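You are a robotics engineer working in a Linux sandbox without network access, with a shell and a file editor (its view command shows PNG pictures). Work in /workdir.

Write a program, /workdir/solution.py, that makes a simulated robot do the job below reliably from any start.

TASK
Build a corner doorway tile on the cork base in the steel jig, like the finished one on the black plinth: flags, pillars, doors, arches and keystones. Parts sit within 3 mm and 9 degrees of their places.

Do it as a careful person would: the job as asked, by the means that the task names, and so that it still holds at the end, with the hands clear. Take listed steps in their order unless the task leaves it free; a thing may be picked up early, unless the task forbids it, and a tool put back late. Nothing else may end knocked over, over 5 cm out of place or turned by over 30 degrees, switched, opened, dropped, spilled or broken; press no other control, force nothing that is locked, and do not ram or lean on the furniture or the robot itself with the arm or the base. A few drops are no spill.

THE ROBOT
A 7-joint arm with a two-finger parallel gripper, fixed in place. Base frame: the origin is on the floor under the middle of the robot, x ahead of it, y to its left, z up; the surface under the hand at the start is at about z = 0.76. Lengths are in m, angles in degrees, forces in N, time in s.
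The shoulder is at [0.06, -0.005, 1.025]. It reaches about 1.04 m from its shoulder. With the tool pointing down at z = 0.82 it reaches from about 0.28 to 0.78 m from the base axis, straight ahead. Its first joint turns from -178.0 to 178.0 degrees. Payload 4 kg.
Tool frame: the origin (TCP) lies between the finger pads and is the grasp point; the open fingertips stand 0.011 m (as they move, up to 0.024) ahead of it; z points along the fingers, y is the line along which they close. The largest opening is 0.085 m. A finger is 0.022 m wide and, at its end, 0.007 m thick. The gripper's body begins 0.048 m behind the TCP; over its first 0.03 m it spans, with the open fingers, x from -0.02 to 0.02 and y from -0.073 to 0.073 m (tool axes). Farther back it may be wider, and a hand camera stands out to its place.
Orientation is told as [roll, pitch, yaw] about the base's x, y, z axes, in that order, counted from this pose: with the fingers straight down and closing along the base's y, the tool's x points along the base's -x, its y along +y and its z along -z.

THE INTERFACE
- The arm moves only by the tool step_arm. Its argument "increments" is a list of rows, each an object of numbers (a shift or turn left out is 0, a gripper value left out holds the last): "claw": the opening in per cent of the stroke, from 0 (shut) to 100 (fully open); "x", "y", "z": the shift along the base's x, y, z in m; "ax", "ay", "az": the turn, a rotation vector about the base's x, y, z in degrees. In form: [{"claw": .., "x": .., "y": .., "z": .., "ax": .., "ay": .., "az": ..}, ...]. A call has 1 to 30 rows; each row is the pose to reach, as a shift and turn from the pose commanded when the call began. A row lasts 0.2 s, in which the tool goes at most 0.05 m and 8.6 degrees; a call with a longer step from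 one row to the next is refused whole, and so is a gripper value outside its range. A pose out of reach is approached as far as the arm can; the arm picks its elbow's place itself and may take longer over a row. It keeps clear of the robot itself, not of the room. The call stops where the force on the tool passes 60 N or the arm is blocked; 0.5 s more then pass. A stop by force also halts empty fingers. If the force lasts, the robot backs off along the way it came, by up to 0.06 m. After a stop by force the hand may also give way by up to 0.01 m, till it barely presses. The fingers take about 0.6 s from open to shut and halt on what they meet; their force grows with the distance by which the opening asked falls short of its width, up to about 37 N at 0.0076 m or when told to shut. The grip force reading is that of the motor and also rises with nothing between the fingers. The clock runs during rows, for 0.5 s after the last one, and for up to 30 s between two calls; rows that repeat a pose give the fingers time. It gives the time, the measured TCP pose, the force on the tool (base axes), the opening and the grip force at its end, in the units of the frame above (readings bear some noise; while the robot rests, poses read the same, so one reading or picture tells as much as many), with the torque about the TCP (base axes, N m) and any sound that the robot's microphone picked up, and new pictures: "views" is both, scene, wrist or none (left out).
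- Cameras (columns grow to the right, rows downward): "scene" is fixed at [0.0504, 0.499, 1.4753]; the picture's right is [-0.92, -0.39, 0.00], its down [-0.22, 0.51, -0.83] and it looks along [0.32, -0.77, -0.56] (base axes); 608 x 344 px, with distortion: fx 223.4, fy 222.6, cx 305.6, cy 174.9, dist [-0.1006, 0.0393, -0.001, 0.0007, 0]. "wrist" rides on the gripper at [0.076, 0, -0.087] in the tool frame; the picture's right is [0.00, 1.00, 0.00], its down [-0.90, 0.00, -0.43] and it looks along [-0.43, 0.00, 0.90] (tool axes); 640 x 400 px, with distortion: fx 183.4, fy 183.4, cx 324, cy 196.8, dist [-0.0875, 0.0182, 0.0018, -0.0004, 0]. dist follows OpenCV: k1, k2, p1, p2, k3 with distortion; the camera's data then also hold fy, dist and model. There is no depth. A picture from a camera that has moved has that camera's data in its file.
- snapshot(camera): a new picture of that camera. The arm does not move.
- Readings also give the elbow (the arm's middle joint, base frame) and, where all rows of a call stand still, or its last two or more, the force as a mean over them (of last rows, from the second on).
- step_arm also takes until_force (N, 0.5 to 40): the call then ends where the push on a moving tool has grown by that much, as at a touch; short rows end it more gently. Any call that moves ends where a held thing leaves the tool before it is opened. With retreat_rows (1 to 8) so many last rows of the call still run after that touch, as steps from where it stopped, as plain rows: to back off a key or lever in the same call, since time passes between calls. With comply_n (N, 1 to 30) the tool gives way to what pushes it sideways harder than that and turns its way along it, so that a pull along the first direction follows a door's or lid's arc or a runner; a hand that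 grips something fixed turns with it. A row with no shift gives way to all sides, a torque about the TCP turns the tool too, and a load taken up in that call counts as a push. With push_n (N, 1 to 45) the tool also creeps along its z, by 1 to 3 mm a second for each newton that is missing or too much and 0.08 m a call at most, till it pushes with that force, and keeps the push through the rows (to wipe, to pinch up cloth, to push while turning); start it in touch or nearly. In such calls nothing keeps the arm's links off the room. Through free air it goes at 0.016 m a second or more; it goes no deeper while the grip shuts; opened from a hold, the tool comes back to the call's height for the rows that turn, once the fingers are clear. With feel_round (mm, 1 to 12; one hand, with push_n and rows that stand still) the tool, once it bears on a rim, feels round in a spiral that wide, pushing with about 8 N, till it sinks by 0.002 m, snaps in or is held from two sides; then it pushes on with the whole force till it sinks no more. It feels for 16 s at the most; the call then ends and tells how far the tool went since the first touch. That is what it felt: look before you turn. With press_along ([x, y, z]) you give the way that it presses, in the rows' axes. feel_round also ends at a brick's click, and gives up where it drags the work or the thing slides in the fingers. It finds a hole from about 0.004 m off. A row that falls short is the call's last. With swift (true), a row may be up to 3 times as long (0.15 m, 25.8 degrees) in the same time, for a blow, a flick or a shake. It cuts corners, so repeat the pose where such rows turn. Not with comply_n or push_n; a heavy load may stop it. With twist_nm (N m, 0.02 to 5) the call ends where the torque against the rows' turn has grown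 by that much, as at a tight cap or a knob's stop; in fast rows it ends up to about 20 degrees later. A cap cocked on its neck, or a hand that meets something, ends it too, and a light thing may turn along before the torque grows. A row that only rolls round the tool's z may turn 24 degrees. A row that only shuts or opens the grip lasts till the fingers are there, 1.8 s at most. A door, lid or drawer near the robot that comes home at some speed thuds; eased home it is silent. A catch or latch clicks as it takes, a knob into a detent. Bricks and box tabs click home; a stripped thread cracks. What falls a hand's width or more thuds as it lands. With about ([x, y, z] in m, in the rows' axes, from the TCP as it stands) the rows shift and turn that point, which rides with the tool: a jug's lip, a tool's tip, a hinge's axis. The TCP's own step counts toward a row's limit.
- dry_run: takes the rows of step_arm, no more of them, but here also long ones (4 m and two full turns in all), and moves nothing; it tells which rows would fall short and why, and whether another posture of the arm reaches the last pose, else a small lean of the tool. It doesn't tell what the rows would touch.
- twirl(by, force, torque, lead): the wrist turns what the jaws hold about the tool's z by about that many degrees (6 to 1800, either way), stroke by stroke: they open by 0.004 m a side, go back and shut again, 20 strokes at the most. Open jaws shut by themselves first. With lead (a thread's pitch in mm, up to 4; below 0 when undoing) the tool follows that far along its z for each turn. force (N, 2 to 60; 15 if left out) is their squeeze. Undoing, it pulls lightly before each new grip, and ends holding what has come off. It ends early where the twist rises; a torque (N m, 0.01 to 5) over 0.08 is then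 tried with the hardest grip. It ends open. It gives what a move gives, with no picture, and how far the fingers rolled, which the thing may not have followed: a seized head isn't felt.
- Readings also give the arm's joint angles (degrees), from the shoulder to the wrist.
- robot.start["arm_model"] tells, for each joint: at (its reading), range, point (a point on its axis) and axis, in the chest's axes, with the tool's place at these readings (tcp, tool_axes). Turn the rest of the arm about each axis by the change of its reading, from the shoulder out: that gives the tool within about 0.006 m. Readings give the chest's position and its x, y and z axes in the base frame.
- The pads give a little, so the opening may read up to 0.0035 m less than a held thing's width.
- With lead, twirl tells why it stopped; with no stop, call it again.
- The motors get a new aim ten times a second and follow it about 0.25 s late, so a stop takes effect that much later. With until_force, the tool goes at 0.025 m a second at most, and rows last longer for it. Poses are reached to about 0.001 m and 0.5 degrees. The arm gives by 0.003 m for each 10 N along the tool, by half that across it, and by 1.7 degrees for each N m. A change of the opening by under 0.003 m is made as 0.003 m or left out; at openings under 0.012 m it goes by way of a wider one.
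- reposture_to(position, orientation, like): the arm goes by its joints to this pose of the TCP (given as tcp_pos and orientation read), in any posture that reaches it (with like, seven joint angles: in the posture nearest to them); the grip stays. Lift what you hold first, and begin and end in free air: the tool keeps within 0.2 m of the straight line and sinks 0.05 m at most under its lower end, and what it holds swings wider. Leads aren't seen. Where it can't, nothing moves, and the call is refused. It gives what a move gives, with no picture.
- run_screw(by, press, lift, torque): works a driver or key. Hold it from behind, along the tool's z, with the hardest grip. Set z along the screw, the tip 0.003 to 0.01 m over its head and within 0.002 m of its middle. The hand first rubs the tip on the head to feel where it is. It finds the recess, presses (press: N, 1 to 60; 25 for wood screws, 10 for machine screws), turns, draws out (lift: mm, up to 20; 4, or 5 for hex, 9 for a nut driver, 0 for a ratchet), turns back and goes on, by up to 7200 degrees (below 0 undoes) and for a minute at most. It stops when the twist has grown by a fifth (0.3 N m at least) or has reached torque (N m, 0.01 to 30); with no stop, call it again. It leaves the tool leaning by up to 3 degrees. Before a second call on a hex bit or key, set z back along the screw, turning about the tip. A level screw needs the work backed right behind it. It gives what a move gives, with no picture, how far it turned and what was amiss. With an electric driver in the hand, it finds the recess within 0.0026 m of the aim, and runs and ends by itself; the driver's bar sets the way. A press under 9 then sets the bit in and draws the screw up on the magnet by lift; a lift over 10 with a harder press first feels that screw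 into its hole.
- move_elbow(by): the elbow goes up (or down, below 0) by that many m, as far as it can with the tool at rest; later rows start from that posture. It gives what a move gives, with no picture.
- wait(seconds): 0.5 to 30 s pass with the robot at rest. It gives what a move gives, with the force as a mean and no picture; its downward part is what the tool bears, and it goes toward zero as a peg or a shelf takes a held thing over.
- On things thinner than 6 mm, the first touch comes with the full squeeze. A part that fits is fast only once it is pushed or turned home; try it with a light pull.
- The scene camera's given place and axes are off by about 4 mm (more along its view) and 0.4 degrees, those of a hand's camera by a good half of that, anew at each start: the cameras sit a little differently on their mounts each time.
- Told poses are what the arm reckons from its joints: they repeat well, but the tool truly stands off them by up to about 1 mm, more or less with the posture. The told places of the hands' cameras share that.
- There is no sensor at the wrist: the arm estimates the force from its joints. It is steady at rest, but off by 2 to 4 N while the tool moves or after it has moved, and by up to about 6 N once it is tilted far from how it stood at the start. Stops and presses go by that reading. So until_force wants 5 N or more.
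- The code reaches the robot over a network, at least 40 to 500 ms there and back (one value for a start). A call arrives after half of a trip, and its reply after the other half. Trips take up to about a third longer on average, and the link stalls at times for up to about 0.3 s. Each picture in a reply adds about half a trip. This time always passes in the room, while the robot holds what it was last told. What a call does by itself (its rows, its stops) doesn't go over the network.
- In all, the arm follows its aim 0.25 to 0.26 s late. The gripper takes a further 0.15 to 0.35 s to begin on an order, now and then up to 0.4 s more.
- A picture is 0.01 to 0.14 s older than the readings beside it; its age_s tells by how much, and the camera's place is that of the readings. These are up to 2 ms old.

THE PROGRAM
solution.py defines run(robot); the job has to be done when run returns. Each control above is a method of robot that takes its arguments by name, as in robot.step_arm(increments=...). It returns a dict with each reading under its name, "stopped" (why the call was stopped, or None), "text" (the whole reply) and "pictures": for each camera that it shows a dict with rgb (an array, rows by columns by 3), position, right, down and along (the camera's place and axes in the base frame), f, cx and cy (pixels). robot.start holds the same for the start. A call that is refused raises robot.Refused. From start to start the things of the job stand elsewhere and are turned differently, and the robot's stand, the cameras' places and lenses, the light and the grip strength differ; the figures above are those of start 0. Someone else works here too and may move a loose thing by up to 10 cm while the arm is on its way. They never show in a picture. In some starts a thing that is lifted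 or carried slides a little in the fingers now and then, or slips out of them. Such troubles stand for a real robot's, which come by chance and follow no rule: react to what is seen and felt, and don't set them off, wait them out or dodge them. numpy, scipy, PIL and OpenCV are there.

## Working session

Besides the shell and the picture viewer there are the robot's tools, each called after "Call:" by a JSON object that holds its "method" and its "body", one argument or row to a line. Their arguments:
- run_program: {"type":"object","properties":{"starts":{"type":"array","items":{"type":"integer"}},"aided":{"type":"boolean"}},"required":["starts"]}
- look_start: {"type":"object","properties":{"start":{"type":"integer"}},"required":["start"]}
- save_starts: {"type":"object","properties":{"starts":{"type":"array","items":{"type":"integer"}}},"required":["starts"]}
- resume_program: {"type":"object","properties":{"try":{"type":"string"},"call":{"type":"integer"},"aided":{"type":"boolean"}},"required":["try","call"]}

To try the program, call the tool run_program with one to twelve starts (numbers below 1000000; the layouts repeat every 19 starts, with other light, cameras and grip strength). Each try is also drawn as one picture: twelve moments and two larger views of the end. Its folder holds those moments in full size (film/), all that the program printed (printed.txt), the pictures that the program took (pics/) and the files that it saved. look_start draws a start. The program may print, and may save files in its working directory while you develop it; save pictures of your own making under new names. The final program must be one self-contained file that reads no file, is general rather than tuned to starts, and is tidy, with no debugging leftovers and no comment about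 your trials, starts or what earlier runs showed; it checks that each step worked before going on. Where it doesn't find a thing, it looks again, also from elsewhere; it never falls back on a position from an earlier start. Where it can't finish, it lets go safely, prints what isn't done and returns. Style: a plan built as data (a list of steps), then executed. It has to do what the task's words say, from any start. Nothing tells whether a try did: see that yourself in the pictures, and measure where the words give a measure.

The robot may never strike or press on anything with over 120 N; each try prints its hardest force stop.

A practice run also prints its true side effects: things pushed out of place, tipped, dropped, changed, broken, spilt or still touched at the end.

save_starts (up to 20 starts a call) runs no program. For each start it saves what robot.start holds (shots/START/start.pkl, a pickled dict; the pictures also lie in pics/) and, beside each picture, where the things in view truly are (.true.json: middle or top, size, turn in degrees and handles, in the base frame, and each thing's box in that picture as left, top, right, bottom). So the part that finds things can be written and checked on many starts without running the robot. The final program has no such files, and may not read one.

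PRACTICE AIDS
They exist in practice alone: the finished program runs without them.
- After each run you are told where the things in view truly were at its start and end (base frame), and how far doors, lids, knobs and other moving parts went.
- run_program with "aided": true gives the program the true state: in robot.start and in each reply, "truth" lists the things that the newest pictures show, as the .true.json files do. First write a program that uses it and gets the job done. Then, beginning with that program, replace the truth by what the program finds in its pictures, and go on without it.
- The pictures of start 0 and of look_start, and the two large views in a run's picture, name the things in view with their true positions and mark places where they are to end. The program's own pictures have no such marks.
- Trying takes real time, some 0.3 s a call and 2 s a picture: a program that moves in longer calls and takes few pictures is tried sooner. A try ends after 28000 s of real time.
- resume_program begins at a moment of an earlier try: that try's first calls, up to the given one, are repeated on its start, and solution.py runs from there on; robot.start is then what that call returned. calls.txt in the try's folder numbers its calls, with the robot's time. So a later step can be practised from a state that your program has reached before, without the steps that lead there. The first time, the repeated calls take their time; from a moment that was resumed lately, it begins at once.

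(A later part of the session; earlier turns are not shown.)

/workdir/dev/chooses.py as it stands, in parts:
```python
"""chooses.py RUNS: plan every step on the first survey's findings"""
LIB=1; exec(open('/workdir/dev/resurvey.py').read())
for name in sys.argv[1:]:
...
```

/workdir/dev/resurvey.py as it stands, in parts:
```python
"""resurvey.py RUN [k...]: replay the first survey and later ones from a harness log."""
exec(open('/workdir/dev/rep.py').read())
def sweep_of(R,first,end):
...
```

```bash
cd /workdir; head -20 dev/rep.py; diff -r src_bak6 src | head -150
```

```text
"""Load a harness log."""
import sys,os,glob,pickle,time
for f in sorted(glob.glob('/workdir/src/*.py')): exec(compile(open(f).read(),f,'exec'))
_l=open('/workdir/dev/lib.py').read(); exec(_l[_l.index('cv2.setNumThreads'):])
def wrap(angle, period=360.0): return (angle + period / 2) % period - period / 2
class Run:
    def __init__(s,name):
        s.log,s.ev=pickle.load(open(glob.glob(f'/workdir/runs/{name}/log.pkl')[0],'rb'))
        r=s.log[0][2]; s.cam=Camera()
        st=[e[1] for e in s.ev if e[1]]
        if st: s.cam.error,s.cam.blur=st[0]['cam']
    def opening(s,n): return next(s.log[k][2]['grip_width'] for k in range(n,-1,-1) if 'grip_width' in s.log[k][2])*1000
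    def pic(s,n): return Picture(s.log[n][2]['pictures']['wrist'],s.cam,s.opening(n))
    def truth(s,n): return s.log[n][2].get('truth',[])
    def pics(s,a,b): return [k for k in range(a,min(b,len(s.log))) if 'wrist' in (s.log[k][2].get('pictures') or {})]
def bench_of(st):
    b=Bench(Body('jig',Pose(*st['jig']))); b.loose=[Body(k,Pose(*p)) for k,p in st['loose']]; b.built=[PLAN[k] for k in st['built']]; return b
diff -r src_bak6/c_vision.py src/c_vision.py
115a116,120
>     def bare(self):
>         """Where the crop shows the bare mat."""
>         bright, warm = np.moveaxis(blur(self.seen, 0.8), -1, 0)
>         return (np.abs(warm) < 0.03 + 0.045 * bright) & (bright < 1.6) & (bright > 0.35)
> 
diff -r src_bak6/d_search.py src/d_search.py
156,158c156
<         bright, warm = np.moveaxis(blur(crop.seen, 0.8), -1, 0)
<         bare = (np.abs(warm) < 0.03 + 0.045 * bright) & (bright < 1.6) & (bright > 0.35)
<         unknown = crop.valid & ~grow(crop.behind.near > 0, 3)
---
>         bare, unknown = crop.bare(), crop.valid & ~grow(crop.behind.near > 0, 3)
diff -r src_bak6/f_grasps.py src/f_grasps.py
90a91,95
> def headroom(kind):
>     """How high a part goes over the table and over things on it; one that slides down to the table must still clear them."""
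>     return (12, 12) if kind in FLAGS else (18, 18) if kind == 'keystone' else (18, 26)
> 
> 
93c98
<     lift, options = UP * (18 - terrain.gap(seat.corners)), []
---
>     lift, options = UP * (max(18, *headroom(step.kind)) - terrain.gap(seat.corners)), []
diff -r src_bak6/g_bench.py src/g_bench.py
13,15c13,15
<     Step('corner pillar', 'pillar', (-28.5, 28.5, 21), 0, (0, 90), (0, 0, 45), 1.8),
<     Step('first jamb', 'jamb', (28.5, 28.5, 21), 0, (0,), (0, 0, 22), 1.8),
<     Step('second jamb', 'jamb', (-28.5, -28.5, 21), -90, (0,), (0, 0, 22), 1.8),
---
>     Step('corner pillar', 'pillar', (-28.5, 28.5, 21), 0, (0, 90), (0, 0, 37), 1.8),
>     Step('first jamb', 'jamb', (28.5, 28.5, 21), 0, (0,), (0, 0, 11), 1.8),
>     Step('second jamb', 'jamb', (-28.5, -28.5, 21), -90, (0,), (0, 0, 11), 1.8),
18,19c18,19
<     Step('first arch', 'arch', (8, 28.5, 69), 0, (0,), (8, 0, 8), 1.8),
<     Step('second arch', 'arch', (-28.5, -8, 69), -90, (0,), (8, 0, 8), 1.8),
---
>     Step('first arch', 'arch', (8, 28.5, 69), 0, (0,), (8, 0, 4), 1.8),
>     Step('second arch', 'arch', (-28.5, -8, 69), -90, (0,), (8, 0, 4), 1.8),
43c43
<     """The jig, up to quarter turns, anywhere in a picture from above."""
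---
>     """The jig, up to quarter turns, anywhere in a picture from above; the fit counts as far as the mat shows round it."""
46c46,49
<     return refine(guess, [picture], [], ON_TABLE, (6, 5, 4, 3, 2, 2, 1), 2.0)
---
>     found = refine(guess, [picture], [], ON_TABLE, (6, 5, 4, 3, 2, 2, 1), 2.0)
>     crop = Crop(picture, found.body.centre, 100, 2.0, found.bodies)
>     ring = grow(crop.behind.near > 0, 8) & ~grow(crop.behind.near > 0, 2) & crop.valid
>     return found._replace(quality=found.quality * (crop.bare() & ring).sum() / (ring.sum() + 1))
diff -r src_bak6/h_job.py src/h_job.py
26c26
<         for swing in (0, -40, 40, -80, 80):
---
>         for (out, least), swing in itertools.product(((520, 0.62), (420, 0.5)), (0, -40, 40, -80, 80)):
28c28
<             arm.reposture(Pose(at_height(SHOULDER + rz(bearing) @ X * 450, TABLE + 290), facing(bearing)))
---
>             arm.reposture(Pose(at_height(SHOULDER + rz(bearing) @ X * out, TABLE + 290), facing(bearing)))
30c30
<             if found.quality > 0.3:
---
>             if found.quality > least - 0.12:
34c34
<                 if found.quality > 0.5:
---
>                 if found.quality > least:
159c159
<     def carry(self, goal, margin=12):
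---
>     def carry(self, goal, over_table, over_things):
161a162
>         terrain.heights[terrain.heights > TABLE] += over_things - over_table
166c167
<             way = terrain.passage(Pose(at_height(start.p, level.p[2]), start.R), level, track, points, margin)
---
>             way = terrain.passage(Pose(at_height(start.p, level.p[2]), start.R), level, track, points, over_table)
246c247
<             self.carry(bench.seat(step).pose @ self.held.pose.inverse(), 12 if step.kind in FLAGS else 18)
---
>             self.carry(bench.seat(step).pose @ self.held.pose.inverse(), *headroom(step.kind))
251,252c252,254
<             goal = seat.pose @ self.held.pose.inverse()
<             if angle_between(goal.R[:, 2], seat.pose.R @ self.grasp.tool.R[:, 2]) > 9 or strain(goal) == math.inf:
---
>             goal, planned = seat.pose @ self.held.pose.inverse(), seat.pose @ self.grasp.tool
>             slid_far = goal.p[2] - planned.p[2] > 3 + (seat.shape.high[2] - step.fingertips[2]) / 2
>             if slid_far or angle_between(goal.R[:, 2], planned.R[:, 2]) > 9 or strain(goal) == math.inf:
300c302
<         self.carry(target.pose @ self.held.pose.inverse(), 40 if blind else 14)
---
>         self.carry(target.pose @ self.held.pose.inverse(), *((40, 40) if blind else (14, headroom(target.kind)[1])))
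```

```bash
cd /workdir; export OMP_NUM_THREADS=1 OPENBLAS_NUM_THREADS=1; sed "s#/workdir/src/#/workdir/src_bak6/#" dev/rep.py > /tmp/rep_old.py; sed "s#/workdir/dev/rep.py#/tmp/rep_old.py#" dev/resurvey.py > /tmp/resurvey_old.py; sed "s#/workdir/dev/resurvey.py#/tmp/resurvey_old.py#" dev/chooses.py > /tmp/chooses_old.py; (timeout 500 python3 /tmp/chooses_old.py 023_start38{0,3,4,6} > data/cho_a.txt 2>&1 &) ; timeout 500 python3 /tmp/chooses_old.py 024_start39{3,4,8} 023_start391 > data/cho_b.txt 2>&1; sleep 15; cat data/cho_a.txt data/cho_b.txt
```

```text
023_start380 | 0 | 3:turn0 0s q4 78 s7 gap 3 at [-197.  100.]
023_start383 | 3 | 6:turn0 0s q4 102 s7 gap 9 at [ 256. -131.] | 12:turn10 1s q4 94 s7 gap -6 at [-241.   81.]
023_start384 | 4 | 0:direct0 0s q4 90 s4 gap -4 at [-230. -110.] | 1:direct0 0s q4 80 s4 gap -12 at [-209.  119.] | 6:turn0 0s q4 90 s7 gap 9 at [292.  -2.]
023_start386 | 6 | 6:turn0 0s q4 82 s7 gap 9 at [-88. -27.] | 12:turn10 0s q4 86 s7 gap -9 at [-221.  -21.]
024_start393 | 13 | 3:turn30 0s q4 38 s7 gap -2 at [-118.  112.] | 3:direct5 0s q4 26 s7 gap 5 at [  -0. -120.] | 4:direct10 0s q4 42 s7 gap 45 at [ 82. -97.] | 5:direct15 0s q4 29 s7 gap 22 at [-142.   28.] | 7:direct30 0s q4 31 s7 gap 12 at [147. -44.] | 8:direct5 0s q4 43 s7 gap 21 at [155. -85.] | 9:direct30 0s q4 29 s7 gap 8 at [ 230. -141.] | 11:direct30 0s q4 28 s7 gap 4 at [154.  32.] | 12:direct5 0s q4 40 s7 gap 4 at [-212. -136.]
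024_start394 | 14 | 2:turn0 0s q4 86 s7 gap -2 at [-206.  -78.] | 3:turn20 0s q4 83 s7 gap -9 at [-221.  134.] | 11:direct0 0s q4 72 s7 gap -1 at [-284. -121.] | 12:turn20 1s q4 102 s7 gap 3 at [ -11. -106.]
024_start398 | 18 | 0:turn10 1s q4 107 s7 gap 3 at [-243.  122.] | 5:direct0 1s q4 86 s4 gap 22 at [312. -64.] | 6:turn0 1s q4 92 s7 gap 11 at [-60. 109.]
023_start391 | 11 | 0:turn20 1s q4 74 s2.5 gap -6 at [-238.   83.] | 4:turn10 0s q4 82 s7 gap 27 at [-174.   99.]
```

Call:
{"method": "run_program", "body": {
  "starts": [431,428,415,412,434,435,436,437,438,439,440,441],
  "aided": true
}}

```text
start 431: the program ran to its end; ended at 765 s after 404 calls; force stops 0; side effects: none; picture: runs/032_start431/film.png
truly, at the start (base frame, m): holed floor flag middle [0.355, -0.527, 0.764], turned 88.0 degrees; holed floor flag middle [0.338, -0.788, 0.764], turned 71.0 degrees; holed floor flag middle [0.224, -0.547, 0.764], turned -56.0 degrees; plain floor flag middle [0.377, -0.616, 0.764], turned -58.0 degrees; corner pillar middle [0.138, -0.578, 0.798], turned -58.0 degrees; door jamb middle [0.362, -0.703, 0.788], turned 145.0 degrees; door jamb middle [0.086, -0.522, 0.788], turned -101.0 degrees; plank door middle [0.073, -0.632, 0.795], turned -169.0 degrees; plank door middle [0.065, -0.59, 0.795], turned -169.0 degrees; stone arch middle [0.285, -0.543, 0.774], turned -87.0 degrees; stone arch middle [-0.011, -0.535, 0.774], turned -99.0 degrees; ochre keystone middle [0.065, -0.707, 0.768], turned 126.0 degrees; ochre keystone middle [0.432, -0.539, 0.768], turned 167.0 degrees; slotted parts holder middle [0.069, -0.611, 0.769], turned -169.0 degrees; steel tile jig middle [0.22, -0.675, 0.777], turned 180.0 degrees
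truly, at the end (base frame, m): holed floor flag middle [0.201, -0.694, 0.776], turned 90.0 degrees; holed floor flag middle [0.239, -0.695, 0.776], turned -180.0 degrees; holed floor flag middle [0.239, -0.656, 0.776], turned -90.0 degrees; plain floor flag middle [0.201, -0.657, 0.776], turned -180.0 degrees; corner pillar middle [0.248, -0.704, 0.819], turned 180.0 degrees; door jamb middle [0.191, -0.704, 0.809], turned -180.0 degrees; door jamb middle [0.248, -0.647, 0.809], turned 90.0 degrees; plank door middle [0.22, -0.704, 0.811], turned 180.0 degrees; plank door middle [0.248, -0.675, 0.811], turned -90.0 degrees; stone arch middle [0.248, -0.667, 0.843], turned 90.0 degrees; stone arch middle [0.212, -0.704, 0.843], turned 180.0 degrees; ochre keystone middle [0.22, -0.703, 0.853], turned 179.0 degrees; ochre keystone middle [0.248, -0.676, 0.853], turned 90.0 degrees; steel tile jig middle [0.22, -0.675, 0.777], turned 180.0 degrees; slotted parts holder middle [0.069, -0.61, 0.769], turned -170.0 degrees; rough plaster cast middle [0.2, -0.81, 0.766], turned 180.0 degrees
[404] The tile is built.
calls 404 sim 764s real 1031s cpu 86s feels 5
TRUTH all seated | peak force 9

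start 428: the program ran to its end; ended at 890 s after 434 calls; force stops 0; side effects: none; picture: runs/032_start428/film.png
truly, at the start (base frame, m): holed floor flag middle [0.097, -0.504, 0.764], turned -135.0 degrees; holed floor flag middle [0.414, -0.404, 0.764], turned -76.0 degrees; holed floor flag middle [0.33, -0.64, 0.764], turned -153.0 degrees; plain floor flag middle [0.155, -0.41, 0.764], turned 174.0 degrees; corner pillar middle [0.285, -0.405, 0.798], turned 137.0 degrees; door jamb middle [-0.043, -0.476, 0.788], turned 66.0 degrees; door jamb middle [0.34, -0.465, 0.788], turned -38.0 degrees; plank door middle [0.012, -0.57, 0.795], turned -179.0 degrees; plank door middle [0.011, -0.528, 0.795], turned -179.0 degrees; stone arch middle [0.395, -0.477, 0.774], turned 75.0 degrees; stone arch middle [-0.153, -0.431, 0.774], turned 91.0 degrees; ochre keystone middle [0.164, -0.36, 0.768], turned -176.0 degrees; ochre keystone middle [0.209, -0.367, 0.768], turned -59.0 degrees; finished sample tile middle [0.525, -0.505, 0.818], turned 180.0 degrees; steel tile jig middle [0.22, -0.525, 0.777], turned 180.0 degrees
truly, at the end (base frame, m): holed floor flag middle [0.201, -0.544, 0.776], turned 90.0 degrees; holed floor flag middle [0.239, -0.544, 0.776], turned 180.0 degrees; holed floor flag middle [0.239, -0.506, 0.776], turned -90.0 degrees; plain floor flag middle [0.201, -0.506, 0.776], turned 180.0 degrees; corner pillar middle [0.248, -0.553, 0.819], turned 180.0 degrees; door jamb middle [0.249, -0.496, 0.809], turned 90.0 degrees; door jamb middle [0.191, -0.553, 0.809], turned -180.0 degrees; plank door middle [0.248, -0.524, 0.811], turned -90.0 degrees; stone arch middle [0.212, -0.553, 0.843], turned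 -180.0 degrees; stone arch middle [0.249, -0.517, 0.843], turned 90.0 degrees; ochre keystone middle [0.249, -0.525, 0.853], turned 89.0 degrees; ochre keystone middle [0.221, -0.553, 0.853], turned 0.0 degrees; steel tile jig middle [0.22, -0.525, 0.777], turned -180.0 degrees; rough plaster cast middle [0.2, -0.66, 0.766], turned 180.0 degrees; slotted parts holder middle [0.012, -0.547, 0.769], turned -180.0 degrees; stirring rod middle [0.125, -0.715, 0.763], turned -90.0 degrees
[285] first arch: stopped in row 9: the held thing left the tool; the commanded pose is now the measured one
[434] The tile is built.
calls 434 sim 890s real 1055s cpu 105s feels 1
TRUTH all seated | peak force 5

start 415: the program ran to its end; ended at 1075 s after 629 calls; force stops 0; side effects: none; picture: runs/032_start415/film.png
truly, at the start (base frame, m): holed floor flag middle [0.236, -0.418, 0.764], turned -4.0 degrees; holed floor flag middle [0.377, -0.661, 0.764], turned -118.0 degrees; holed floor flag middle [0.471, -0.657, 0.764], turned 69.0 degrees; plain floor flag middle [0.394, -0.417, 0.764], turned -26.0 degrees; corner pillar middle [0.126, -0.469, 0.798], turned -109.0 degrees; door jamb middle [-0.115, -0.44, 0.788], turned 53.0 degrees; door jamb middle [0.076, -0.649, 0.788], turned -40.0 degrees; plank door middle [-0.057, -0.581, 0.795], turned -170.0 degrees; plank door middle [-0.065, -0.54, 0.795], turned -170.0 degrees; stone arch middle [0.342, -0.483, 0.774], turned -148.0 degrees; stone arch middle [0.056, -0.466, 0.774], turned -144.0 degrees; ochre keystone middle [0.421, -0.604, 0.768], turned 122.0 degrees; ochre keystone middle [0.467, -0.41, 0.768], turned 8.0 degrees; slotted parts holder middle [-0.061, -0.56, 0.769],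 turned -170.0 degrees; single doorway tile middle [-0.125, -0.68, 0.789], turned -180.0 degrees; grey floor tile middle [-0.21, -0.68, 0.764], turned -175.0 degrees
truly, at the end (base frame, m): holed floor flag middle [0.201, -0.594, 0.776], turned 90.0 degrees; holed floor flag middle [0.239, -0.556, 0.776], turned -91.0 degrees; holed floor flag middle [0.239, -0.594, 0.776], turned 180.0 degrees; plain floor flag middle [0.201, -0.556, 0.776], turned 179.0 degrees; corner pillar middle [0.249, -0.604, 0.819], turned 179.0 degrees; door jamb middle [0.249, -0.547, 0.809], turned 91.0 degrees; door jamb middle [0.191, -0.603, 0.809], turned -180.0 degrees; plank door middle [0.249, -0.575, 0.811], turned -90.0 degrees; stone arch middle [0.212, -0.604, 0.843], turned 179.0 degrees; stone arch middle [0.249, -0.567, 0.843], turned 90.0 degrees; ochre keystone middle [0.249, -0.575, 0.853], turned 90.0 degrees; ochre keystone middle [0.22, -0.604, 0.853], turned -1.0 degrees; steel tile jig middle [0.22, -0.575, 0.777], turned 180.0 degrees; rough plaster cast middle [0.2, -0.71, 0.766], turned -180.0 degrees; stirring rod middle [0.125, -0.765, 0.763], turned -90.0 degrees; slotted parts holder middle [-0.061, -0.56, 0.769], turned -170.0 degrees
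[143] second jamb flag: a loose part has moved
[340] second door: stopped in row 5: the held thing left the tool; the commanded pose is now the measured one
[467] first keystone: stopped in row 11: the held thing left the tool; the commanded pose is now the measured one
[517] first keystone: stopped in row 8: the held thing left the tool; the commanded pose is now the measured one
[629] The tile is built.
calls 629 sim 1075s real 1360s cpu 187s feels 2
TRUTH all seated | peak force 5

start 412: the program ran to its end; ended at 804 s after 466 calls; force stops 0; side effects: none; picture: runs/032_start412/film.png
truly, at the start (base frame, m): holed floor flag middle [0.355, -0.527, 0.764], turned 88.0 degrees; holed floor flag middle [0.338, -0.788, 0.764], turned 71.0 degrees; holed floor flag middle [0.224, -0.547, 0.764], turned -56.0 degrees; plain floor flag middle [0.377, -0.616, 0.764], turned -58.0 degrees; corner pillar middle [0.138, -0.578, 0.798], turned -58.0 degrees; door jamb middle [0.362, -0.703, 0.788], turned 145.0 degrees; door jamb middle [0.086, -0.522, 0.788], turned -101.0 degrees; plank door middle [0.073, -0.632, 0.795], turned -169.0 degrees; plank door middle [0.065, -0.59, 0.795], turned -169.0 degrees; stone arch middle [0.285, -0.543, 0.774], turned -87.0 degrees; stone arch middle [-0.011, -0.535, 0.774], turned -99.0 degrees; ochre keystone middle [0.065, -0.707, 0.768], turned 126.0 degrees; ochre keystone middle [0.432, -0.539, 0.768], turned 167.0 degrees; steel tile jig middle [0.22, -0.675, 0.777], turned 180.0 degrees
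truly, at the end (base frame, m): holed floor flag middle [0.2, -0.694, 0.776], turned 90.0 degrees; holed floor flag middle [0.239, -0.694, 0.776], turned -179.0 degrees; holed floor flag middle [0.239, -0.656, 0.776], turned -90.0 degrees; plain floor flag middle [0.2, -0.656, 0.776], turned -180.0 degrees; corner pillar middle [0.249, -0.703, 0.819], turned -180.0 degrees; door jamb middle [0.192, -0.704, 0.809], turned -180.0 degrees; door jamb middle [0.249, -0.647, 0.809], turned 92.0 degrees; plank door middle [0.221, -0.703, 0.811], turned -180.0 degrees; plank door middle [0.249, -0.675, 0.811], turned -90.0 degrees; stone arch middle [0.249, -0.667, 0.843], turned 90.0 degrees; stone arch middle [0.212, -0.704, 0.843], turned -180.0 degrees; ochre keystone middle [0.221, -0.704, 0.853], turned 180.0 degrees; ochre keystone middle [0.249, -0.675, 0.853], turned 90.0 degrees; steel tile jig middle [0.22, -0.675, 0.777], turned 180.0 degrees; slotted parts holder middle [0.069, -0.61, 0.769], turned -169.0 degrees; rough plaster cast middle [0.2, -0.81, 0.766], turned 180.0 degrees
[63] inner flag: stopped in row 6: the held thing left the tool; the commanded pose is now the measured one
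[466] The tile is built.
calls 466 sim 804s real 1106s cpu 128s feels 3
TRUTH all seated | peak force 10

start 434: the program ran to its end; ended at 943 s after 574 calls; force stops 0; side effects: none; picture: runs/032_start434/film.png
truly, at the start (base frame, m): holed floor flag middle [0.236, -0.418, 0.764], turned -4.0 degrees; holed floor flag middle [0.377, -0.661, 0.764], turned -118.0 degrees; holed floor flag middle [0.471, -0.657, 0.764], turned 69.0 degrees; plain floor flag middle [0.394, -0.417, 0.764], turned -26.0 degrees; corner pillar middle [0.126, -0.469, 0.798], turned -109.0 degrees; door jamb middle [-0.115, -0.44, 0.788], turned 53.0 degrees; door jamb middle [0.076, -0.649, 0.788], turned -40.0 degrees; plank door middle [-0.058, -0.581, 0.795], turned -170.0 degrees; plank door middle [-0.065, -0.54, 0.795], turned -170.0 degrees; stone arch middle [0.341, -0.483, 0.774], turned -148.0 degrees; stone arch middle [0.056, -0.466, 0.774], turned -144.0 degrees; ochre keystone middle [0.42, -0.604, 0.768], turned 122.0 degrees; ochre keystone middle [0.467, -0.41, 0.768], turned 8.0 degrees; slotted parts holder middle [-0.061, -0.56, 0.769], turned -170.0 degrees; single doorway tile middle [-0.125, -0.68, 0.789], turned 180.0 degrees; grey floor tile middle [-0.21, -0.68, 0.764], turned -175.0 degrees
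truly, at the end (base frame, m): holed floor flag middle [0.201, -0.595, 0.776], turned 89.0 degrees; holed floor flag middle [0.239, -0.556, 0.776], turned -90.0 degrees; holed floor flag middle [0.239, -0.594, 0.776], turned 180.0 degrees; plain floor flag middle [0.201, -0.556, 0.776], turned 179.0 degrees; corner pillar middle [0.248, -0.603, 0.819], turned 180.0 degrees; door jamb middle [0.248, -0.546, 0.809], turned 90.0 degrees; door jamb middle [0.192, -0.604, 0.809], turned 179.0 degrees; plank door middle [0.22, -0.604, 0.811], turned 179.0 degrees; plank door middle [0.248, -0.575, 0.811], turned -90.0 degrees; stone arch middle [0.212, -0.604, 0.843], turned 180.0 degrees; stone arch middle [0.248, -0.567, 0.843], turned 90.0 degrees; ochre keystone middle [0.249, -0.576, 0.853], turned 90.0 degrees; ochre keystone middle [0.22, -0.604, 0.853], turned 0.0 degrees; steel tile jig middle [0.22, -0.575, 0.777], turned 180.0 degrees; rough plaster cast middle [0.2, -0.71, 0.766], turned 180.0 degrees; stirring rod middle [0.125, -0.765, 0.763], turned -90.0 degrees
[62] inner flag: stopped in row 5: the held thing left the tool; the commanded pose is now the measured one
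[63] inner flag: the plain flag is not in the fingers as it should be
[231] corner flag: stopped in row 9: the held thing left the tool; the commanded pose is now the measured one
[232] corner flag: the holed flag is not in the fingers as it should be
[574] The tile is built.
calls 574 sim 943s real 1262s cpu 164s feels 2
TRUTH all seated | peak force 9

start 435: the program ran to its end; ended at 955 s after 569 calls; force stops 0; side effects: none; picture: runs/032_start435/film.png
truly, at the start (base frame, m): holed floor flag middle [0.407, -0.36, 0.764], turned -29.0 degrees; holed floor flag middle [0.443, -0.604, 0.764], turned 70.0 degrees; holed floor flag middle [0.203, -0.34, 0.764], turned 77.0 degrees; plain floor flag middle [0.397, -0.457, 0.764], turned -87.0 degrees; corner pillar middle [0.008, -0.345, 0.798], turned -83.0 degrees; door jamb middle [0.406, -0.294, 0.788], turned 78.0 degrees; door jamb middle [0.423, -0.506, 0.788], turned 46.0 degrees; plank door middle [0.074, -0.489, 0.795], turned -176.0 degrees; plank door middle [0.071, -0.447, 0.795], turned -176.0 degrees; stone arch middle [0.164, -0.428, 0.774], turned -99.0 degrees; stone arch middle [-0.011, -0.41, 0.774], turned 15.0 degrees; ochre keystone middle [0.336, -0.339, 0.768], turned 56.0 degrees; ochre keystone middle [0.468, -0.409, 0.768], turned 29.0 degrees; finished sample tile middle [0.575, -0.455, 0.818], turned 180.0 degrees; steel tile jig middle [0.27, -0.475, 0.777], turned 180.0 degrees
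truly, at the end (base frame, m): holed floor flag middle [0.289, -0.456, 0.776], turned -90.0 degrees; holed floor flag middle [0.289, -0.494, 0.776], turned 180.0 degrees; holed floor flag middle [0.251, -0.495, 0.776], turned 90.0 degrees; plain floor flag middle [0.251, -0.456, 0.776], turned 179.0 degrees; corner pillar middle [0.299, -0.504, 0.819], turned 180.0 degrees; door jamb middle [0.242, -0.503, 0.809], turned -179.0 degrees; door jamb middle [0.298, -0.447, 0.809], turned 90.0 degrees; plank door middle [0.27, -0.503, 0.811], turned 180.0 degrees; stone arch middle [0.262, -0.504, 0.843], turned 180.0 degrees; stone arch middle [0.299, -0.467, 0.843], turned 91.0 degrees; ochre keystone middle [0.27, -0.504, 0.853], turned 0.0 degrees; ochre keystone middle [0.298, -0.476, 0.853], turned -90.0 degrees; steel tile jig middle [0.27, -0.475, 0.777], turned -180.0 degrees; slotted parts holder middle [0.072, -0.468, 0.769], turned -176.0 degrees; rough plaster cast middle [0.25, -0.61, 0.766], turned 180.0 degrees; stirring rod middle [0.175, -0.665, 0.763], turned -90.0 degrees
[71] inner flag: stopped in row 8: the held thing left the tool; the commanded pose is now the measured one
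[266] regrasp first jamb
[280] first jamb: the jamb is not where it was
[569] The tile is built.
calls 569 sim 955s real 1339s cpu 204s feels 2
TRUTH all seated | peak force 9

start 436: the program ran to its end; ended at 694 s after 422 calls; force stops 0; side effects: none; picture: runs/032_start436/film.png
truly, at the start (base frame, m): holed floor flag middle [0.672, -0.185, 0.764], turned -41.0 degrees; holed floor flag middle [0.644, -0.072, 0.764], turned 93.0 degrees; holed floor flag middle [0.404, -0.313, 0.764], turned -112.0 degrees; plain floor flag middle [0.786, -0.13, 0.764], turned -62.0 degrees; corner pillar middle [0.326, -0.371, 0.798], turned 21.0 degrees; door jamb middle [0.26, -0.39, 0.788], turned 5.0 degrees; door jamb middle [0.646, -0.251, 0.788], turned -74.0 degrees; plank door middle [0.314, -0.272, 0.795], turned -127.0 degrees; plank door middle [0.28, -0.246, 0.795], turned -127.0 degrees; stone arch middle [0.219, -0.347, 0.774], turned 126.0 degrees; stone arch middle [0.384, -0.4, 0.774], turned 23.0 degrees; ochre keystone middle [0.527, -0.088, 0.768], turned -63.0 degrees; ochre keystone middle [0.584, -0.109, 0.768], turned 41.0 degrees; finished sample tile middle [0.728, 0.014, 0.818], turned -135.0 degrees; steel tile jig middle [0.527, -0.216, 0.777], turned -135.0 degrees; rough plaster cast middle [0.608, -0.325, 0.766], turned -135.0 degrees
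truly, at the end (base frame, m): holed floor flag middle [0.527, -0.242, 0.776], turned 135.0 degrees; holed floor flag middle [0.554, -0.215, 0.776], turned -136.0 degrees; holed floor flag middle [0.527, -0.188, 0.776], turned -45.0 degrees; plain floor flag middle [0.5, -0.216, 0.776], turned -135.0 degrees; corner pillar middle [0.567, -0.215, 0.819], turned -135.0 degrees; door jamb middle [0.527, -0.175, 0.809], turned 136.0 degrees; door jamb middle [0.526, -0.256, 0.809], turned -135.0 degrees; plank door middle [0.546, -0.235, 0.811], turned -135.0 degrees; plank door middle [0.547, -0.195, 0.811], turned -45.0 degrees; stone arch middle [0.541, -0.189, 0.843], turned 135.0 degrees; stone arch middle [0.541, -0.241, 0.843], turned -135.0 degrees; ochre keystone middle [0.547, -0.195, 0.853], turned -44.0 degrees; ochre keystone middle [0.547, -0.236, 0.853], turned 45.0 degrees; steel tile jig middle [0.527, -0.216, 0.777], turned -135.0 degrees; slotted parts holder middle [0.297, -0.259, 0.769], turned -127.0 degrees; rough plaster cast middle [0.608, -0.325, 0.766], turned -135.0 degrees
[422] The tile is built.
calls 422 sim 694s real 993s cpu 127s feels 2
TRUTH all seated | peak force 5

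start 437: the program ran to its end; ended at 705 s after 393 calls; force stops 0; side effects: none; picture: runs/032_start437/film.png
truly, at the start (base frame, m): holed floor flag middle [0.737, -0.218, 0.764], turned -71.0 degrees; holed floor flag middle [0.372, -0.244, 0.764], turned 50.0 degrees; holed floor flag middle [0.651, -0.204, 0.764], turned -179.0 degrees; plain floor flag middle [0.445, -0.176, 0.764], turned -29.0 degrees; corner pillar middle [0.288, -0.418, 0.798], turned 59.0 degrees; door jamb middle [0.421, -0.369, 0.788], turned -46.0 degrees; door jamb middle [0.315, -0.385, 0.788], turned 18.0 degrees; plank door middle [0.38, -0.479, 0.795], turned -174.0 degrees; plank door middle [0.375, -0.437, 0.795], turned -174.0 degrees; stone arch middle [0.625, -0.089, 0.774], turned 121.0 degrees; stone arch middle [0.259, -0.355, 0.774], turned 82.0 degrees; ochre keystone middle [0.591, -0.175, 0.768], turned -66.0 degrees; ochre keystone middle [0.665, -0.317, 0.768], turned -60.0 degrees; steel tile jig middle [0.527, -0.286, 0.777], turned -135.0 degrees; finished sample tile middle [0.728, -0.056, 0.818], turned -135.0 degrees
truly, at the end (base frame, m): holed floor flag middle [0.554, -0.287, 0.776], turned -134.0 degrees; holed floor flag middle [0.526, -0.259, 0.776], turned -45.0 degrees; holed floor flag middle [0.527, -0.314, 0.776], turned 135.0 degrees; plain floor flag middle [0.5, -0.286, 0.776], turned -135.0 degrees; corner pillar middle [0.567, -0.286, 0.819], turned -135.0 degrees; door jamb middle [0.527, -0.327, 0.809], turned -135.0 degrees; door jamb middle [0.527, -0.246, 0.809], turned 134.0 degrees; plank door middle [0.547, -0.307, 0.811], turned -136.0 degrees; stone arch middle [0.541, -0.313, 0.843],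 turned -135.0 degrees; stone arch middle [0.541, -0.261, 0.843], turned 135.0 degrees; ochre keystone middle [0.548, -0.307, 0.853], turned 46.0 degrees; ochre keystone middle [0.547, -0.266, 0.853], turned 135.0 degrees; steel tile jig middle [0.527, -0.286, 0.777], turned -135.0 degrees; rough plaster cast middle [0.608, -0.396, 0.766], turned -135.0 degrees; slotted parts holder middle [0.378, -0.458, 0.769], turned -174.0 degrees; stirring rod middle [0.594, -0.488, 0.763], turned -45.0 degrees
[393] The tile is built.
calls 393 sim 705s real 941s cpu 82s feels 2
TRUTH all seated | peak force 11

start 438: the program ran to its end; ended at 1375 s after 656 calls; force stops 0; side effects: none; picture: runs/032_start438/film.png
truly, at the start (base frame, m): holed floor flag middle [0.534, -0.145, 0.764], turned -102.0 degrees; holed floor flag middle [0.419, -0.24, 0.764], turned -73.0 degrees; holed floor flag middle [0.676, -0.164, 0.764], turned 103.0 degrees; plain floor flag middle [0.58, -0.022, 0.764], turned -27.0 degrees; corner pillar middle [0.47, -0.165, 0.798], turned 75.0 degrees; door jamb middle [0.294, -0.296, 0.788], turned -108.0 degrees; door jamb middle [0.309, -0.528, 0.788], turned -168.0 degrees; plank door middle [0.378, -0.427, 0.795], turned -137.0 degrees; plank door middle [0.349, -0.397, 0.795], turned -137.0 degrees; stone arch middle [0.439, -0.362, 0.774], turned 77.0 degrees; stone arch middle [0.219, -0.414, 0.774], turned 62.0 degrees; ochre keystone middle [0.574, -0.095, 0.768], turned -175.0 degrees; ochre keystone middle [0.356, -0.293, 0.768], turned 81.0 degrees; slotted parts holder middle [0.364, -0.412, 0.769], turned -137.0 degrees; steel tile jig middle [0.527, -0.286, 0.777], turned -135.0 degrees; rough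 plaster cast middle [0.608, -0.396, 0.766], turned -135.0 degrees
truly, at the end (base frame, m): holed floor flag middle [0.527, -0.26, 0.776], turned -45.0 degrees; holed floor flag middle [0.526, -0.313, 0.776], turned 137.0 degrees; holed floor flag middle [0.554, -0.286, 0.776], turned -135.0 degrees; plain floor flag middle [0.5, -0.286, 0.776], turned -135.0 degrees; corner pillar middle [0.567, -0.286, 0.819], turned -135.0 degrees; door jamb middle [0.527, -0.327, 0.809], turned -137.0 degrees; door jamb middle [0.527, -0.246, 0.809], turned 135.0 degrees; plank door middle [0.548, -0.266, 0.811], turned -45.0 degrees; plank door middle [0.547, -0.307, 0.811], turned -135.0 degrees; stone arch middle [0.541, -0.312, 0.843], turned -135.0 degrees; stone arch middle [0.542, -0.26, 0.843], turned 135.0 degrees; ochre keystone middle [0.548, -0.266, 0.853], turned 135.0 degrees; ochre keystone middle [0.546, -0.307, 0.853], turned 45.0 degrees; steel tile jig middle [0.527, -0.286, 0.777], turned -135.0 degrees; slotted parts holder middle [0.363, -0.412, 0.769], turned -137.0 degrees; rough plaster cast middle [0.608, -0.396, 0.766], turned -135.0 degrees
[269] first door: stopped in row 23: the held thing left the tool; the commanded pose is now the measured one
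[330] first door: stopped in row 21: the held thing left the tool; the commanded pose is now the measured one
[331] first door: the door is not in the fingers as it should be
[444] second door: the door is not where it was
[567] regrasp second arch
[656] The tile is built.
calls 656 sim 1375s real 1607s cpu 203s feels 5
TRUTH all seated | peak force 9

start 439: the program ran to its end; ended at 951 s after 569 calls; force stops 0; side effects: none; picture: runs/032_start439/film.png
truly, at the start (base frame, m): holed floor flag middle [0.356, -0.612, 0.764], turned 57.0 degrees; holed floor flag middle [0.206, -0.648, 0.764], turned -3.0 degrees; holed floor flag middle [0.294, -0.478, 0.764], turned -90.0 degrees; plain floor flag middle [0.132, -0.407, 0.764], turned -107.0 degrees; corner pillar middle [-0.186, -0.417, 0.798], turned -101.0 degrees; door jamb middle [0.013, -0.539, 0.788], turned -44.0 degrees; door jamb middle [0.224, -0.527, 0.788], turned -150.0 degrees; plank door middle [-0.104, -0.505, 0.795], turned 172.0 degrees; plank door middle [-0.098, -0.464, 0.795], turned 172.0 degrees; stone arch middle [0.001, -0.398, 0.774], turned -46.0 degrees; stone arch middle [0.069, -0.392, 0.774], turned 116.0 degrees; ochre keystone middle [0.215, -0.588, 0.768], turned 110.0 degrees; ochre keystone middle [0.298, -0.552, 0.768], turned -63.0 degrees; steel tile jig middle [0.12, -0.525, 0.777], turned -180.0 degrees; finished sample tile middle [0.425, -0.505, 0.818], turned -180.0 degrees; rough plaster cast middle [0.1, -0.66, 0.766], turned -180.0 degrees
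truly, at the end (base frame, m): holed floor flag middle [0.139, -0.544, 0.776], turned 180.0 degrees; holed floor flag middle [0.101, -0.544, 0.776], turned 90.0 degrees; holed floor flag middle [0.139, -0.506, 0.776], turned -89.0 degrees; plain floor flag middle [0.101, -0.506, 0.776], turned 180.0 degrees; corner pillar middle [0.148, -0.554, 0.819], turned -180.0 degrees; door jamb middle [0.148, -0.497, 0.809], turned 90.0 degrees; door jamb middle [0.091, -0.554, 0.809], turned 180.0 degrees; stone arch middle [0.148, -0.517, 0.843], turned 90.0 degrees; stone arch middle [0.112, -0.554, 0.843], turned -180.0 degrees; ochre keystone middle [0.12, -0.554, 0.853], turned -180.0 degrees; ochre keystone middle [0.148, -0.525, 0.853], turned -90.0 degrees; steel tile jig middle [0.12, -0.525, 0.777], turned -180.0 degrees; rough plaster cast middle [0.1, -0.66, 0.766], turned -180.0 degrees; slotted parts holder middle [-0.101, -0.484, 0.769], turned 172.0 degrees; stirring rod middle [0.025, -0.715, 0.763], turned -90.0 degrees; finished sample tile middle [0.425, -0.505, 0.818], turned -180.0 degrees
[60] inner flag: stopped in row 7: the held thing left the tool; the commanded pose is now the measured one
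[348] first door: the first door does not sit right
[473] first keystone: stopped in row 10: the held thing left the tool; the commanded pose is now the measured one
[569] The tile is built.
calls 569 sim 951s real 1236s cpu 168s feels 2
TRUTH all seated | peak force 10

start 440: the program ran to its end; ended at 740 s after 427 calls; force stops 0; side effects: none; picture: runs/032_start440/film.png
truly, at the start (base frame, m): holed floor flag middle [0.556, -0.18, 0.764], turned 38.0 degrees; holed floor flag middle [0.464, -0.203, 0.764], turned -60.0 degrees; holed floor flag middle [0.299, -0.276, 0.764], turned -88.0 degrees; plain floor flag middle [0.606, -0.252, 0.764], turned -3.0 degrees; corner pillar middle [0.405, -0.16, 0.798], turned 176.0 degrees; door jamb middle [0.147, -0.41, 0.788], turned -73.0 degrees; door jamb middle [0.225, -0.288, 0.788], turned -95.0 degrees; plank door middle [0.228, -0.477, 0.795], turned -155.0 degrees; plank door middle [0.21, -0.439, 0.795], turned -155.0 degrees; stone arch middle [0.503, -0.083, 0.774], turned 19.0 degrees; stone arch middle [0.322, -0.399, 0.774], turned -126.0 degrees; ochre keystone middle [0.231, -0.366, 0.768], turned 165.0 degrees; ochre keystone middle [0.649, -0.209, 0.768], turned 130.0 degrees; steel tile jig middle [0.421, -0.322, 0.777], turned -135.0 degrees; finished sample tile middle [0.622, -0.092, 0.818], turned -135.0 degrees; rough plaster cast middle [0.502, -0.431, 0.766], turned -135.0 degrees
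truly, at the end (base frame, m): holed floor flag middle [0.448, -0.322, 0.776], turned -136.0 degrees; holed floor flag middle [0.421, -0.349, 0.776], turned 135.0 degrees; holed floor flag middle [0.42, -0.295, 0.776], turned -45.0 degrees; plain floor flag middle [0.394, -0.322, 0.776], turned -134.0 degrees; corner pillar middle [0.461, -0.322, 0.819], turned -135.0 degrees; door jamb middle [0.421, -0.281, 0.809], turned 135.0 degrees; door jamb middle [0.421, -0.362, 0.809], turned -136.0 degrees; plank door middle [0.442, -0.302, 0.811], turned -45.0 degrees; stone arch middle [0.436, -0.296, 0.843], turned 135.0 degrees; stone arch middle [0.436, -0.348, 0.843], turned -135.0 degrees; ochre keystone middle [0.441, -0.342, 0.853], turned -136.0 degrees; ochre keystone middle [0.441, -0.302, 0.853], turned 135.0 degrees; steel tile jig middle [0.421, -0.322, 0.777], turned -135.0 degrees; rough plaster cast middle [0.502, -0.431, 0.766], turned -135.0 degrees; slotted parts holder middle [0.219, -0.458, 0.769], turned -155.0 degrees; stirring rod middle [0.488, -0.523, 0.763], turned -45.0 degrees
[427] The tile is built.
calls 427 sim 740s real 923s cpu 89s feels 2
TRUTH all seated | peak force 7

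start 441: the program ran to its end; ended at 754 s after 465 calls; force stops 0; side effects: none; picture: runs/032_start441/film.png
truly, at the start (base frame, m): holed floor flag middle [0.724, -0.259, 0.764], turned 5.0 degrees; holed floor flag middle [0.644, -0.203, 0.764], turned 178.0 degrees; holed floor flag middle [0.572, -0.166, 0.764], turned -5.0 degrees; plain floor flag middle [0.577, -0.081, 0.764], turned -119.0 degrees; corner pillar middle [0.499, -0.15, 0.798], turned 147.0 degrees; door jamb middle [0.315, -0.291, 0.788], turned 86.0 degrees; door jamb middle [0.284, -0.527, 0.788], turned -62.0 degrees; plank door middle [0.348, -0.452, 0.795], turned -110.0 degrees; plank door middle [0.309, -0.437, 0.795], turned -110.0 degrees; stone arch middle [0.215, -0.499, 0.774], turned 147.0 degrees; stone arch middle [0.245, -0.381, 0.774], turned -91.0 degrees; ochre keystone middle [0.386, -0.204, 0.768], turned -109.0 degrees; ochre keystone middle [0.642, -0.359, 0.768], turned 33.0 degrees; slotted parts holder middle [0.328, -0.445, 0.769], turned -110.0 degrees; single doorway tile middle [0.322, -0.64, 0.789], turned -135.0 degrees; grey floor tile middle [0.262, -0.7, 0.764], turned -130.0 degrees
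truly, at the end (base frame, m): holed floor flag middle [0.492, -0.349, 0.776], turned 135.0 degrees; holed floor flag middle [0.491, -0.295, 0.776], turned -45.0 degrees; holed floor flag middle [0.519, -0.322, 0.776], turned -135.0 degrees; plain floor flag middle [0.465, -0.321, 0.776], turned -135.0 degrees; corner pillar middle [0.532, -0.322, 0.819], turned -135.0 degrees; door jamb middle [0.491, -0.362, 0.809], turned -135.0 degrees; door jamb middle [0.492, -0.282, 0.809], turned 135.0 degrees; plank door middle [0.511, -0.342, 0.811], turned -135.0 degrees; plank door middle [0.511, -0.302, 0.811], turned -45.0 degrees; stone arch middle [0.506, -0.296, 0.843], turned 135.0 degrees; stone arch middle [0.506, -0.347, 0.843], turned -135.0 degrees; ochre keystone middle [0.512, -0.301, 0.853], turned -45.0 degrees; ochre keystone middle [0.511, -0.341, 0.853], turned 44.0 degrees; steel tile jig middle [0.492, -0.322, 0.777], turned -135.0 degrees; slotted parts holder middle [0.328, -0.444, 0.769], turned -110.0 degrees; rough plaster cast middle [0.573, -0.431, 0.766], turned -135.0 degrees
[76] inner flag: a loose part has moved
[465] The tile is built.
calls 465 sim 754s real 1019s cpu 107s feels 1
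TRUTH all seated | peak force 9
```

```bash
cd /workdir; awk -F'[][ ]' '$2>=250 && $2<=345' runs/032_start435/diag.txt | cut -c1-210 | grep -v "  jig q\|    id" | head -50; echo ------; awk -F'[][ ]' '$2>=325 && $2<=420' runs/032_start439/diag.txt | cut -c1-210 | grep -v "  jig q\|    id" | head -50
```

```text
[250 430s]   sits corner pillar q 0.61 [-0.5 -0.4 -0.3] 0.1 truth d [ 1.1 -0.   0.7] yaw -0.2 tilt 0
[252 432s] == first jamb 0.1s at [-153.   32.   28.] r 622 up [0. 0. 1.] slack 7 direct lean 0
[258 441s]   examine q 0.70 moved [-0.3  0.2  0. ] 1.8 truth d [ 0.8 -0.4  0.2] yaw 1.5 tilt 0
[264 449s]   took w 19.2 hold-nominal [ 0.3  0.  -0.2]
[266 456s]   hold CHANGED [-5.9 22.2] -16.6 to seat [ 1.5  0.1 13.8] truth d [10.5  0.2  6.1] yaw 0.9 tilt 1
[266 456s] ## regrasp first jamb
[268 463s]   hold CHANGED [11.6  9.2] 19.2 to seat [182.8  28.2 -14.2] truth d [ 3.3  0.  14.2] yaw -0.0 tilt 15
[273 469s] == first jamb 0.1s at [-149.    0.   28.] r 595 up [0. 0. 1.] slack 7 direct lean 0
[280 483s]   examine q -0.13 moved [-2.8  0.4  0. ] 0.1 truth d [-20.1  -0.6 -18.8] yaw 179.9 tilt 90
[280 483s] ## first jamb: the jamb is not where it was
[320 539s]   sits corner pillar q 0.62 [0. 0. 0.] 0.0 
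[320 539s]   sits second jamb flag q 0.82 [0. 0. 0.] 0.0 
[320 539s]   sits first jamb flag q 0.82 [0. 0. 0.] 0.0 
[320 539s]   sits inner flag q 0.82 [0. 0. 0.] 0.0 
[320 539s]   sits first jamb q -2.23 [0. 0. 0.] 0.0 
[320 539s]   sits second jamb q -2.45 [ 0.2  0.4 -1.5] 1.2 
[320 539s]   suspects [-129.   -0.    9.] [ 16. 168.  15.] [-188.  122.    6.] [-47.  30.  12.] [-15.  30.  30.] [-0.  1. 23.]
[320 539s] survey 19s cpu missing [] built 5 cam [ 2.  -2.7  0.6  0.   0.1 -0.2] 0.65 [('jam', -127, 0, 10, 90)]
[320 539s] == first jamb 0.1s at [-137. -180.   28.] r 454 up [0. 0. 1.] slack 7 direct lean 0
[326 560s]   examine q 0.61 moved [-0.6  0.4  0. ] 1.8 truth d [ 0.9 -0.5  0.2] yaw 0.4 tilt 0
[330 566s]   took w 19.2 hold-nominal [ 0.3  0.  -0.8]
[332 573s]   hold CHANGED [-0.8 19.4] -2.5 to seat [ 0.2 -0.1 18.4] truth d [ 1.7 -0.6  2.6] yaw -0.0 tilt 3
[341 585s]   sits first jamb q 0.64 [0. 0. 0.] 0.0 truth d [1.1 0.2 0.5] yaw -0.2 tilt 0
[343 588s] == second jamb 0.6s at [-127.    0.   10.] r 582 up [-1.  0.  0.] slack 7 turn: close [0. 1. 0.] slants 0 0 -> up [-1.  0.  0.] at [-150.    1.   10.]
------
[326 567s] == first door 0.1s at [224. -20.  34.] r 532 up [0. 0. 1.] slack 7 direct lean 0
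[332 576s]   examine q 0.60 moved [ 0.4 -0.2  0. ] 0.0 truth d [0.  1.1 0.6] yaw -0.4 tilt 0
[335 581s]   took w 5.9 hold-nominal [0.1 0.  0.3]
[337 587s]   hold same [-0. -0.] -0.0 to seat [ -0.1   0.4 101.8] truth d [-0.1  0.7 -0. ] yaw 0.1 tilt 0
[348 604s]   sits first door q 0.62 [ 1.   1.6 -1.8] 2.1 truth d [-0.   0.2  0.9] yaw -0.0 tilt 0
[348 604s] ## first door: the first door does not sit right
[388 657s]   sits second jamb q 0.62 [0. 0. 0.] 0.0 
[388 657s]   sits first jamb q 0.50 [0. 0. 0.] 0.0 
[388 657s]   sits corner pillar q 0.60 [0. 0. 0.] 0.0 
[388 657s]   sits inner flag q 0.83 [0. 0. 0.] 0.0 
[388 657s]   sits first door q 0.46 [1.1 0.7 0.4] 2.5 
[388 657s] survey 9s cpu missing [] built 8 cam [ 2.5 -0.1 -4.7 -0.1  0.3  0.1] 0.80 []
[388 657s] == second door 0.1s at [218. -62.  35.] r 490 up [0. 0. 1.] slack 7 direct lean 0
[394 670s]   examine q 0.57 moved [ 0.2 -0.1  0. ] 0.8 truth d [0.2 0.9 0.6] yaw 179.5 tilt 0
[398 676s]   took w 5.9 hold-nominal [ 0.1  0.  -0.4]
[400 682s]   hold same [0. 0.] -0.0 to seat [ -0.    0.  100.8] truth d [ 0.8 -0.2  0.8] yaw -179.9 tilt 0
[411 702s]   sits second door q 0.60 [0. 0. 0.] 0.0 truth d [ 0.2 -0.3  0.8] yaw -179.9 tilt 0
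[413 704s] == first arch 0.1s at [  51. -133.   14.] r 393 up [0. 0. 1.] slack 7 direct lean 0
[419 712s]   examine q 0.74 moved [-0.3  0.2  0. ] 0.1 truth d [0.8 0.8 0.6] yaw -0.1 tilt 0
```

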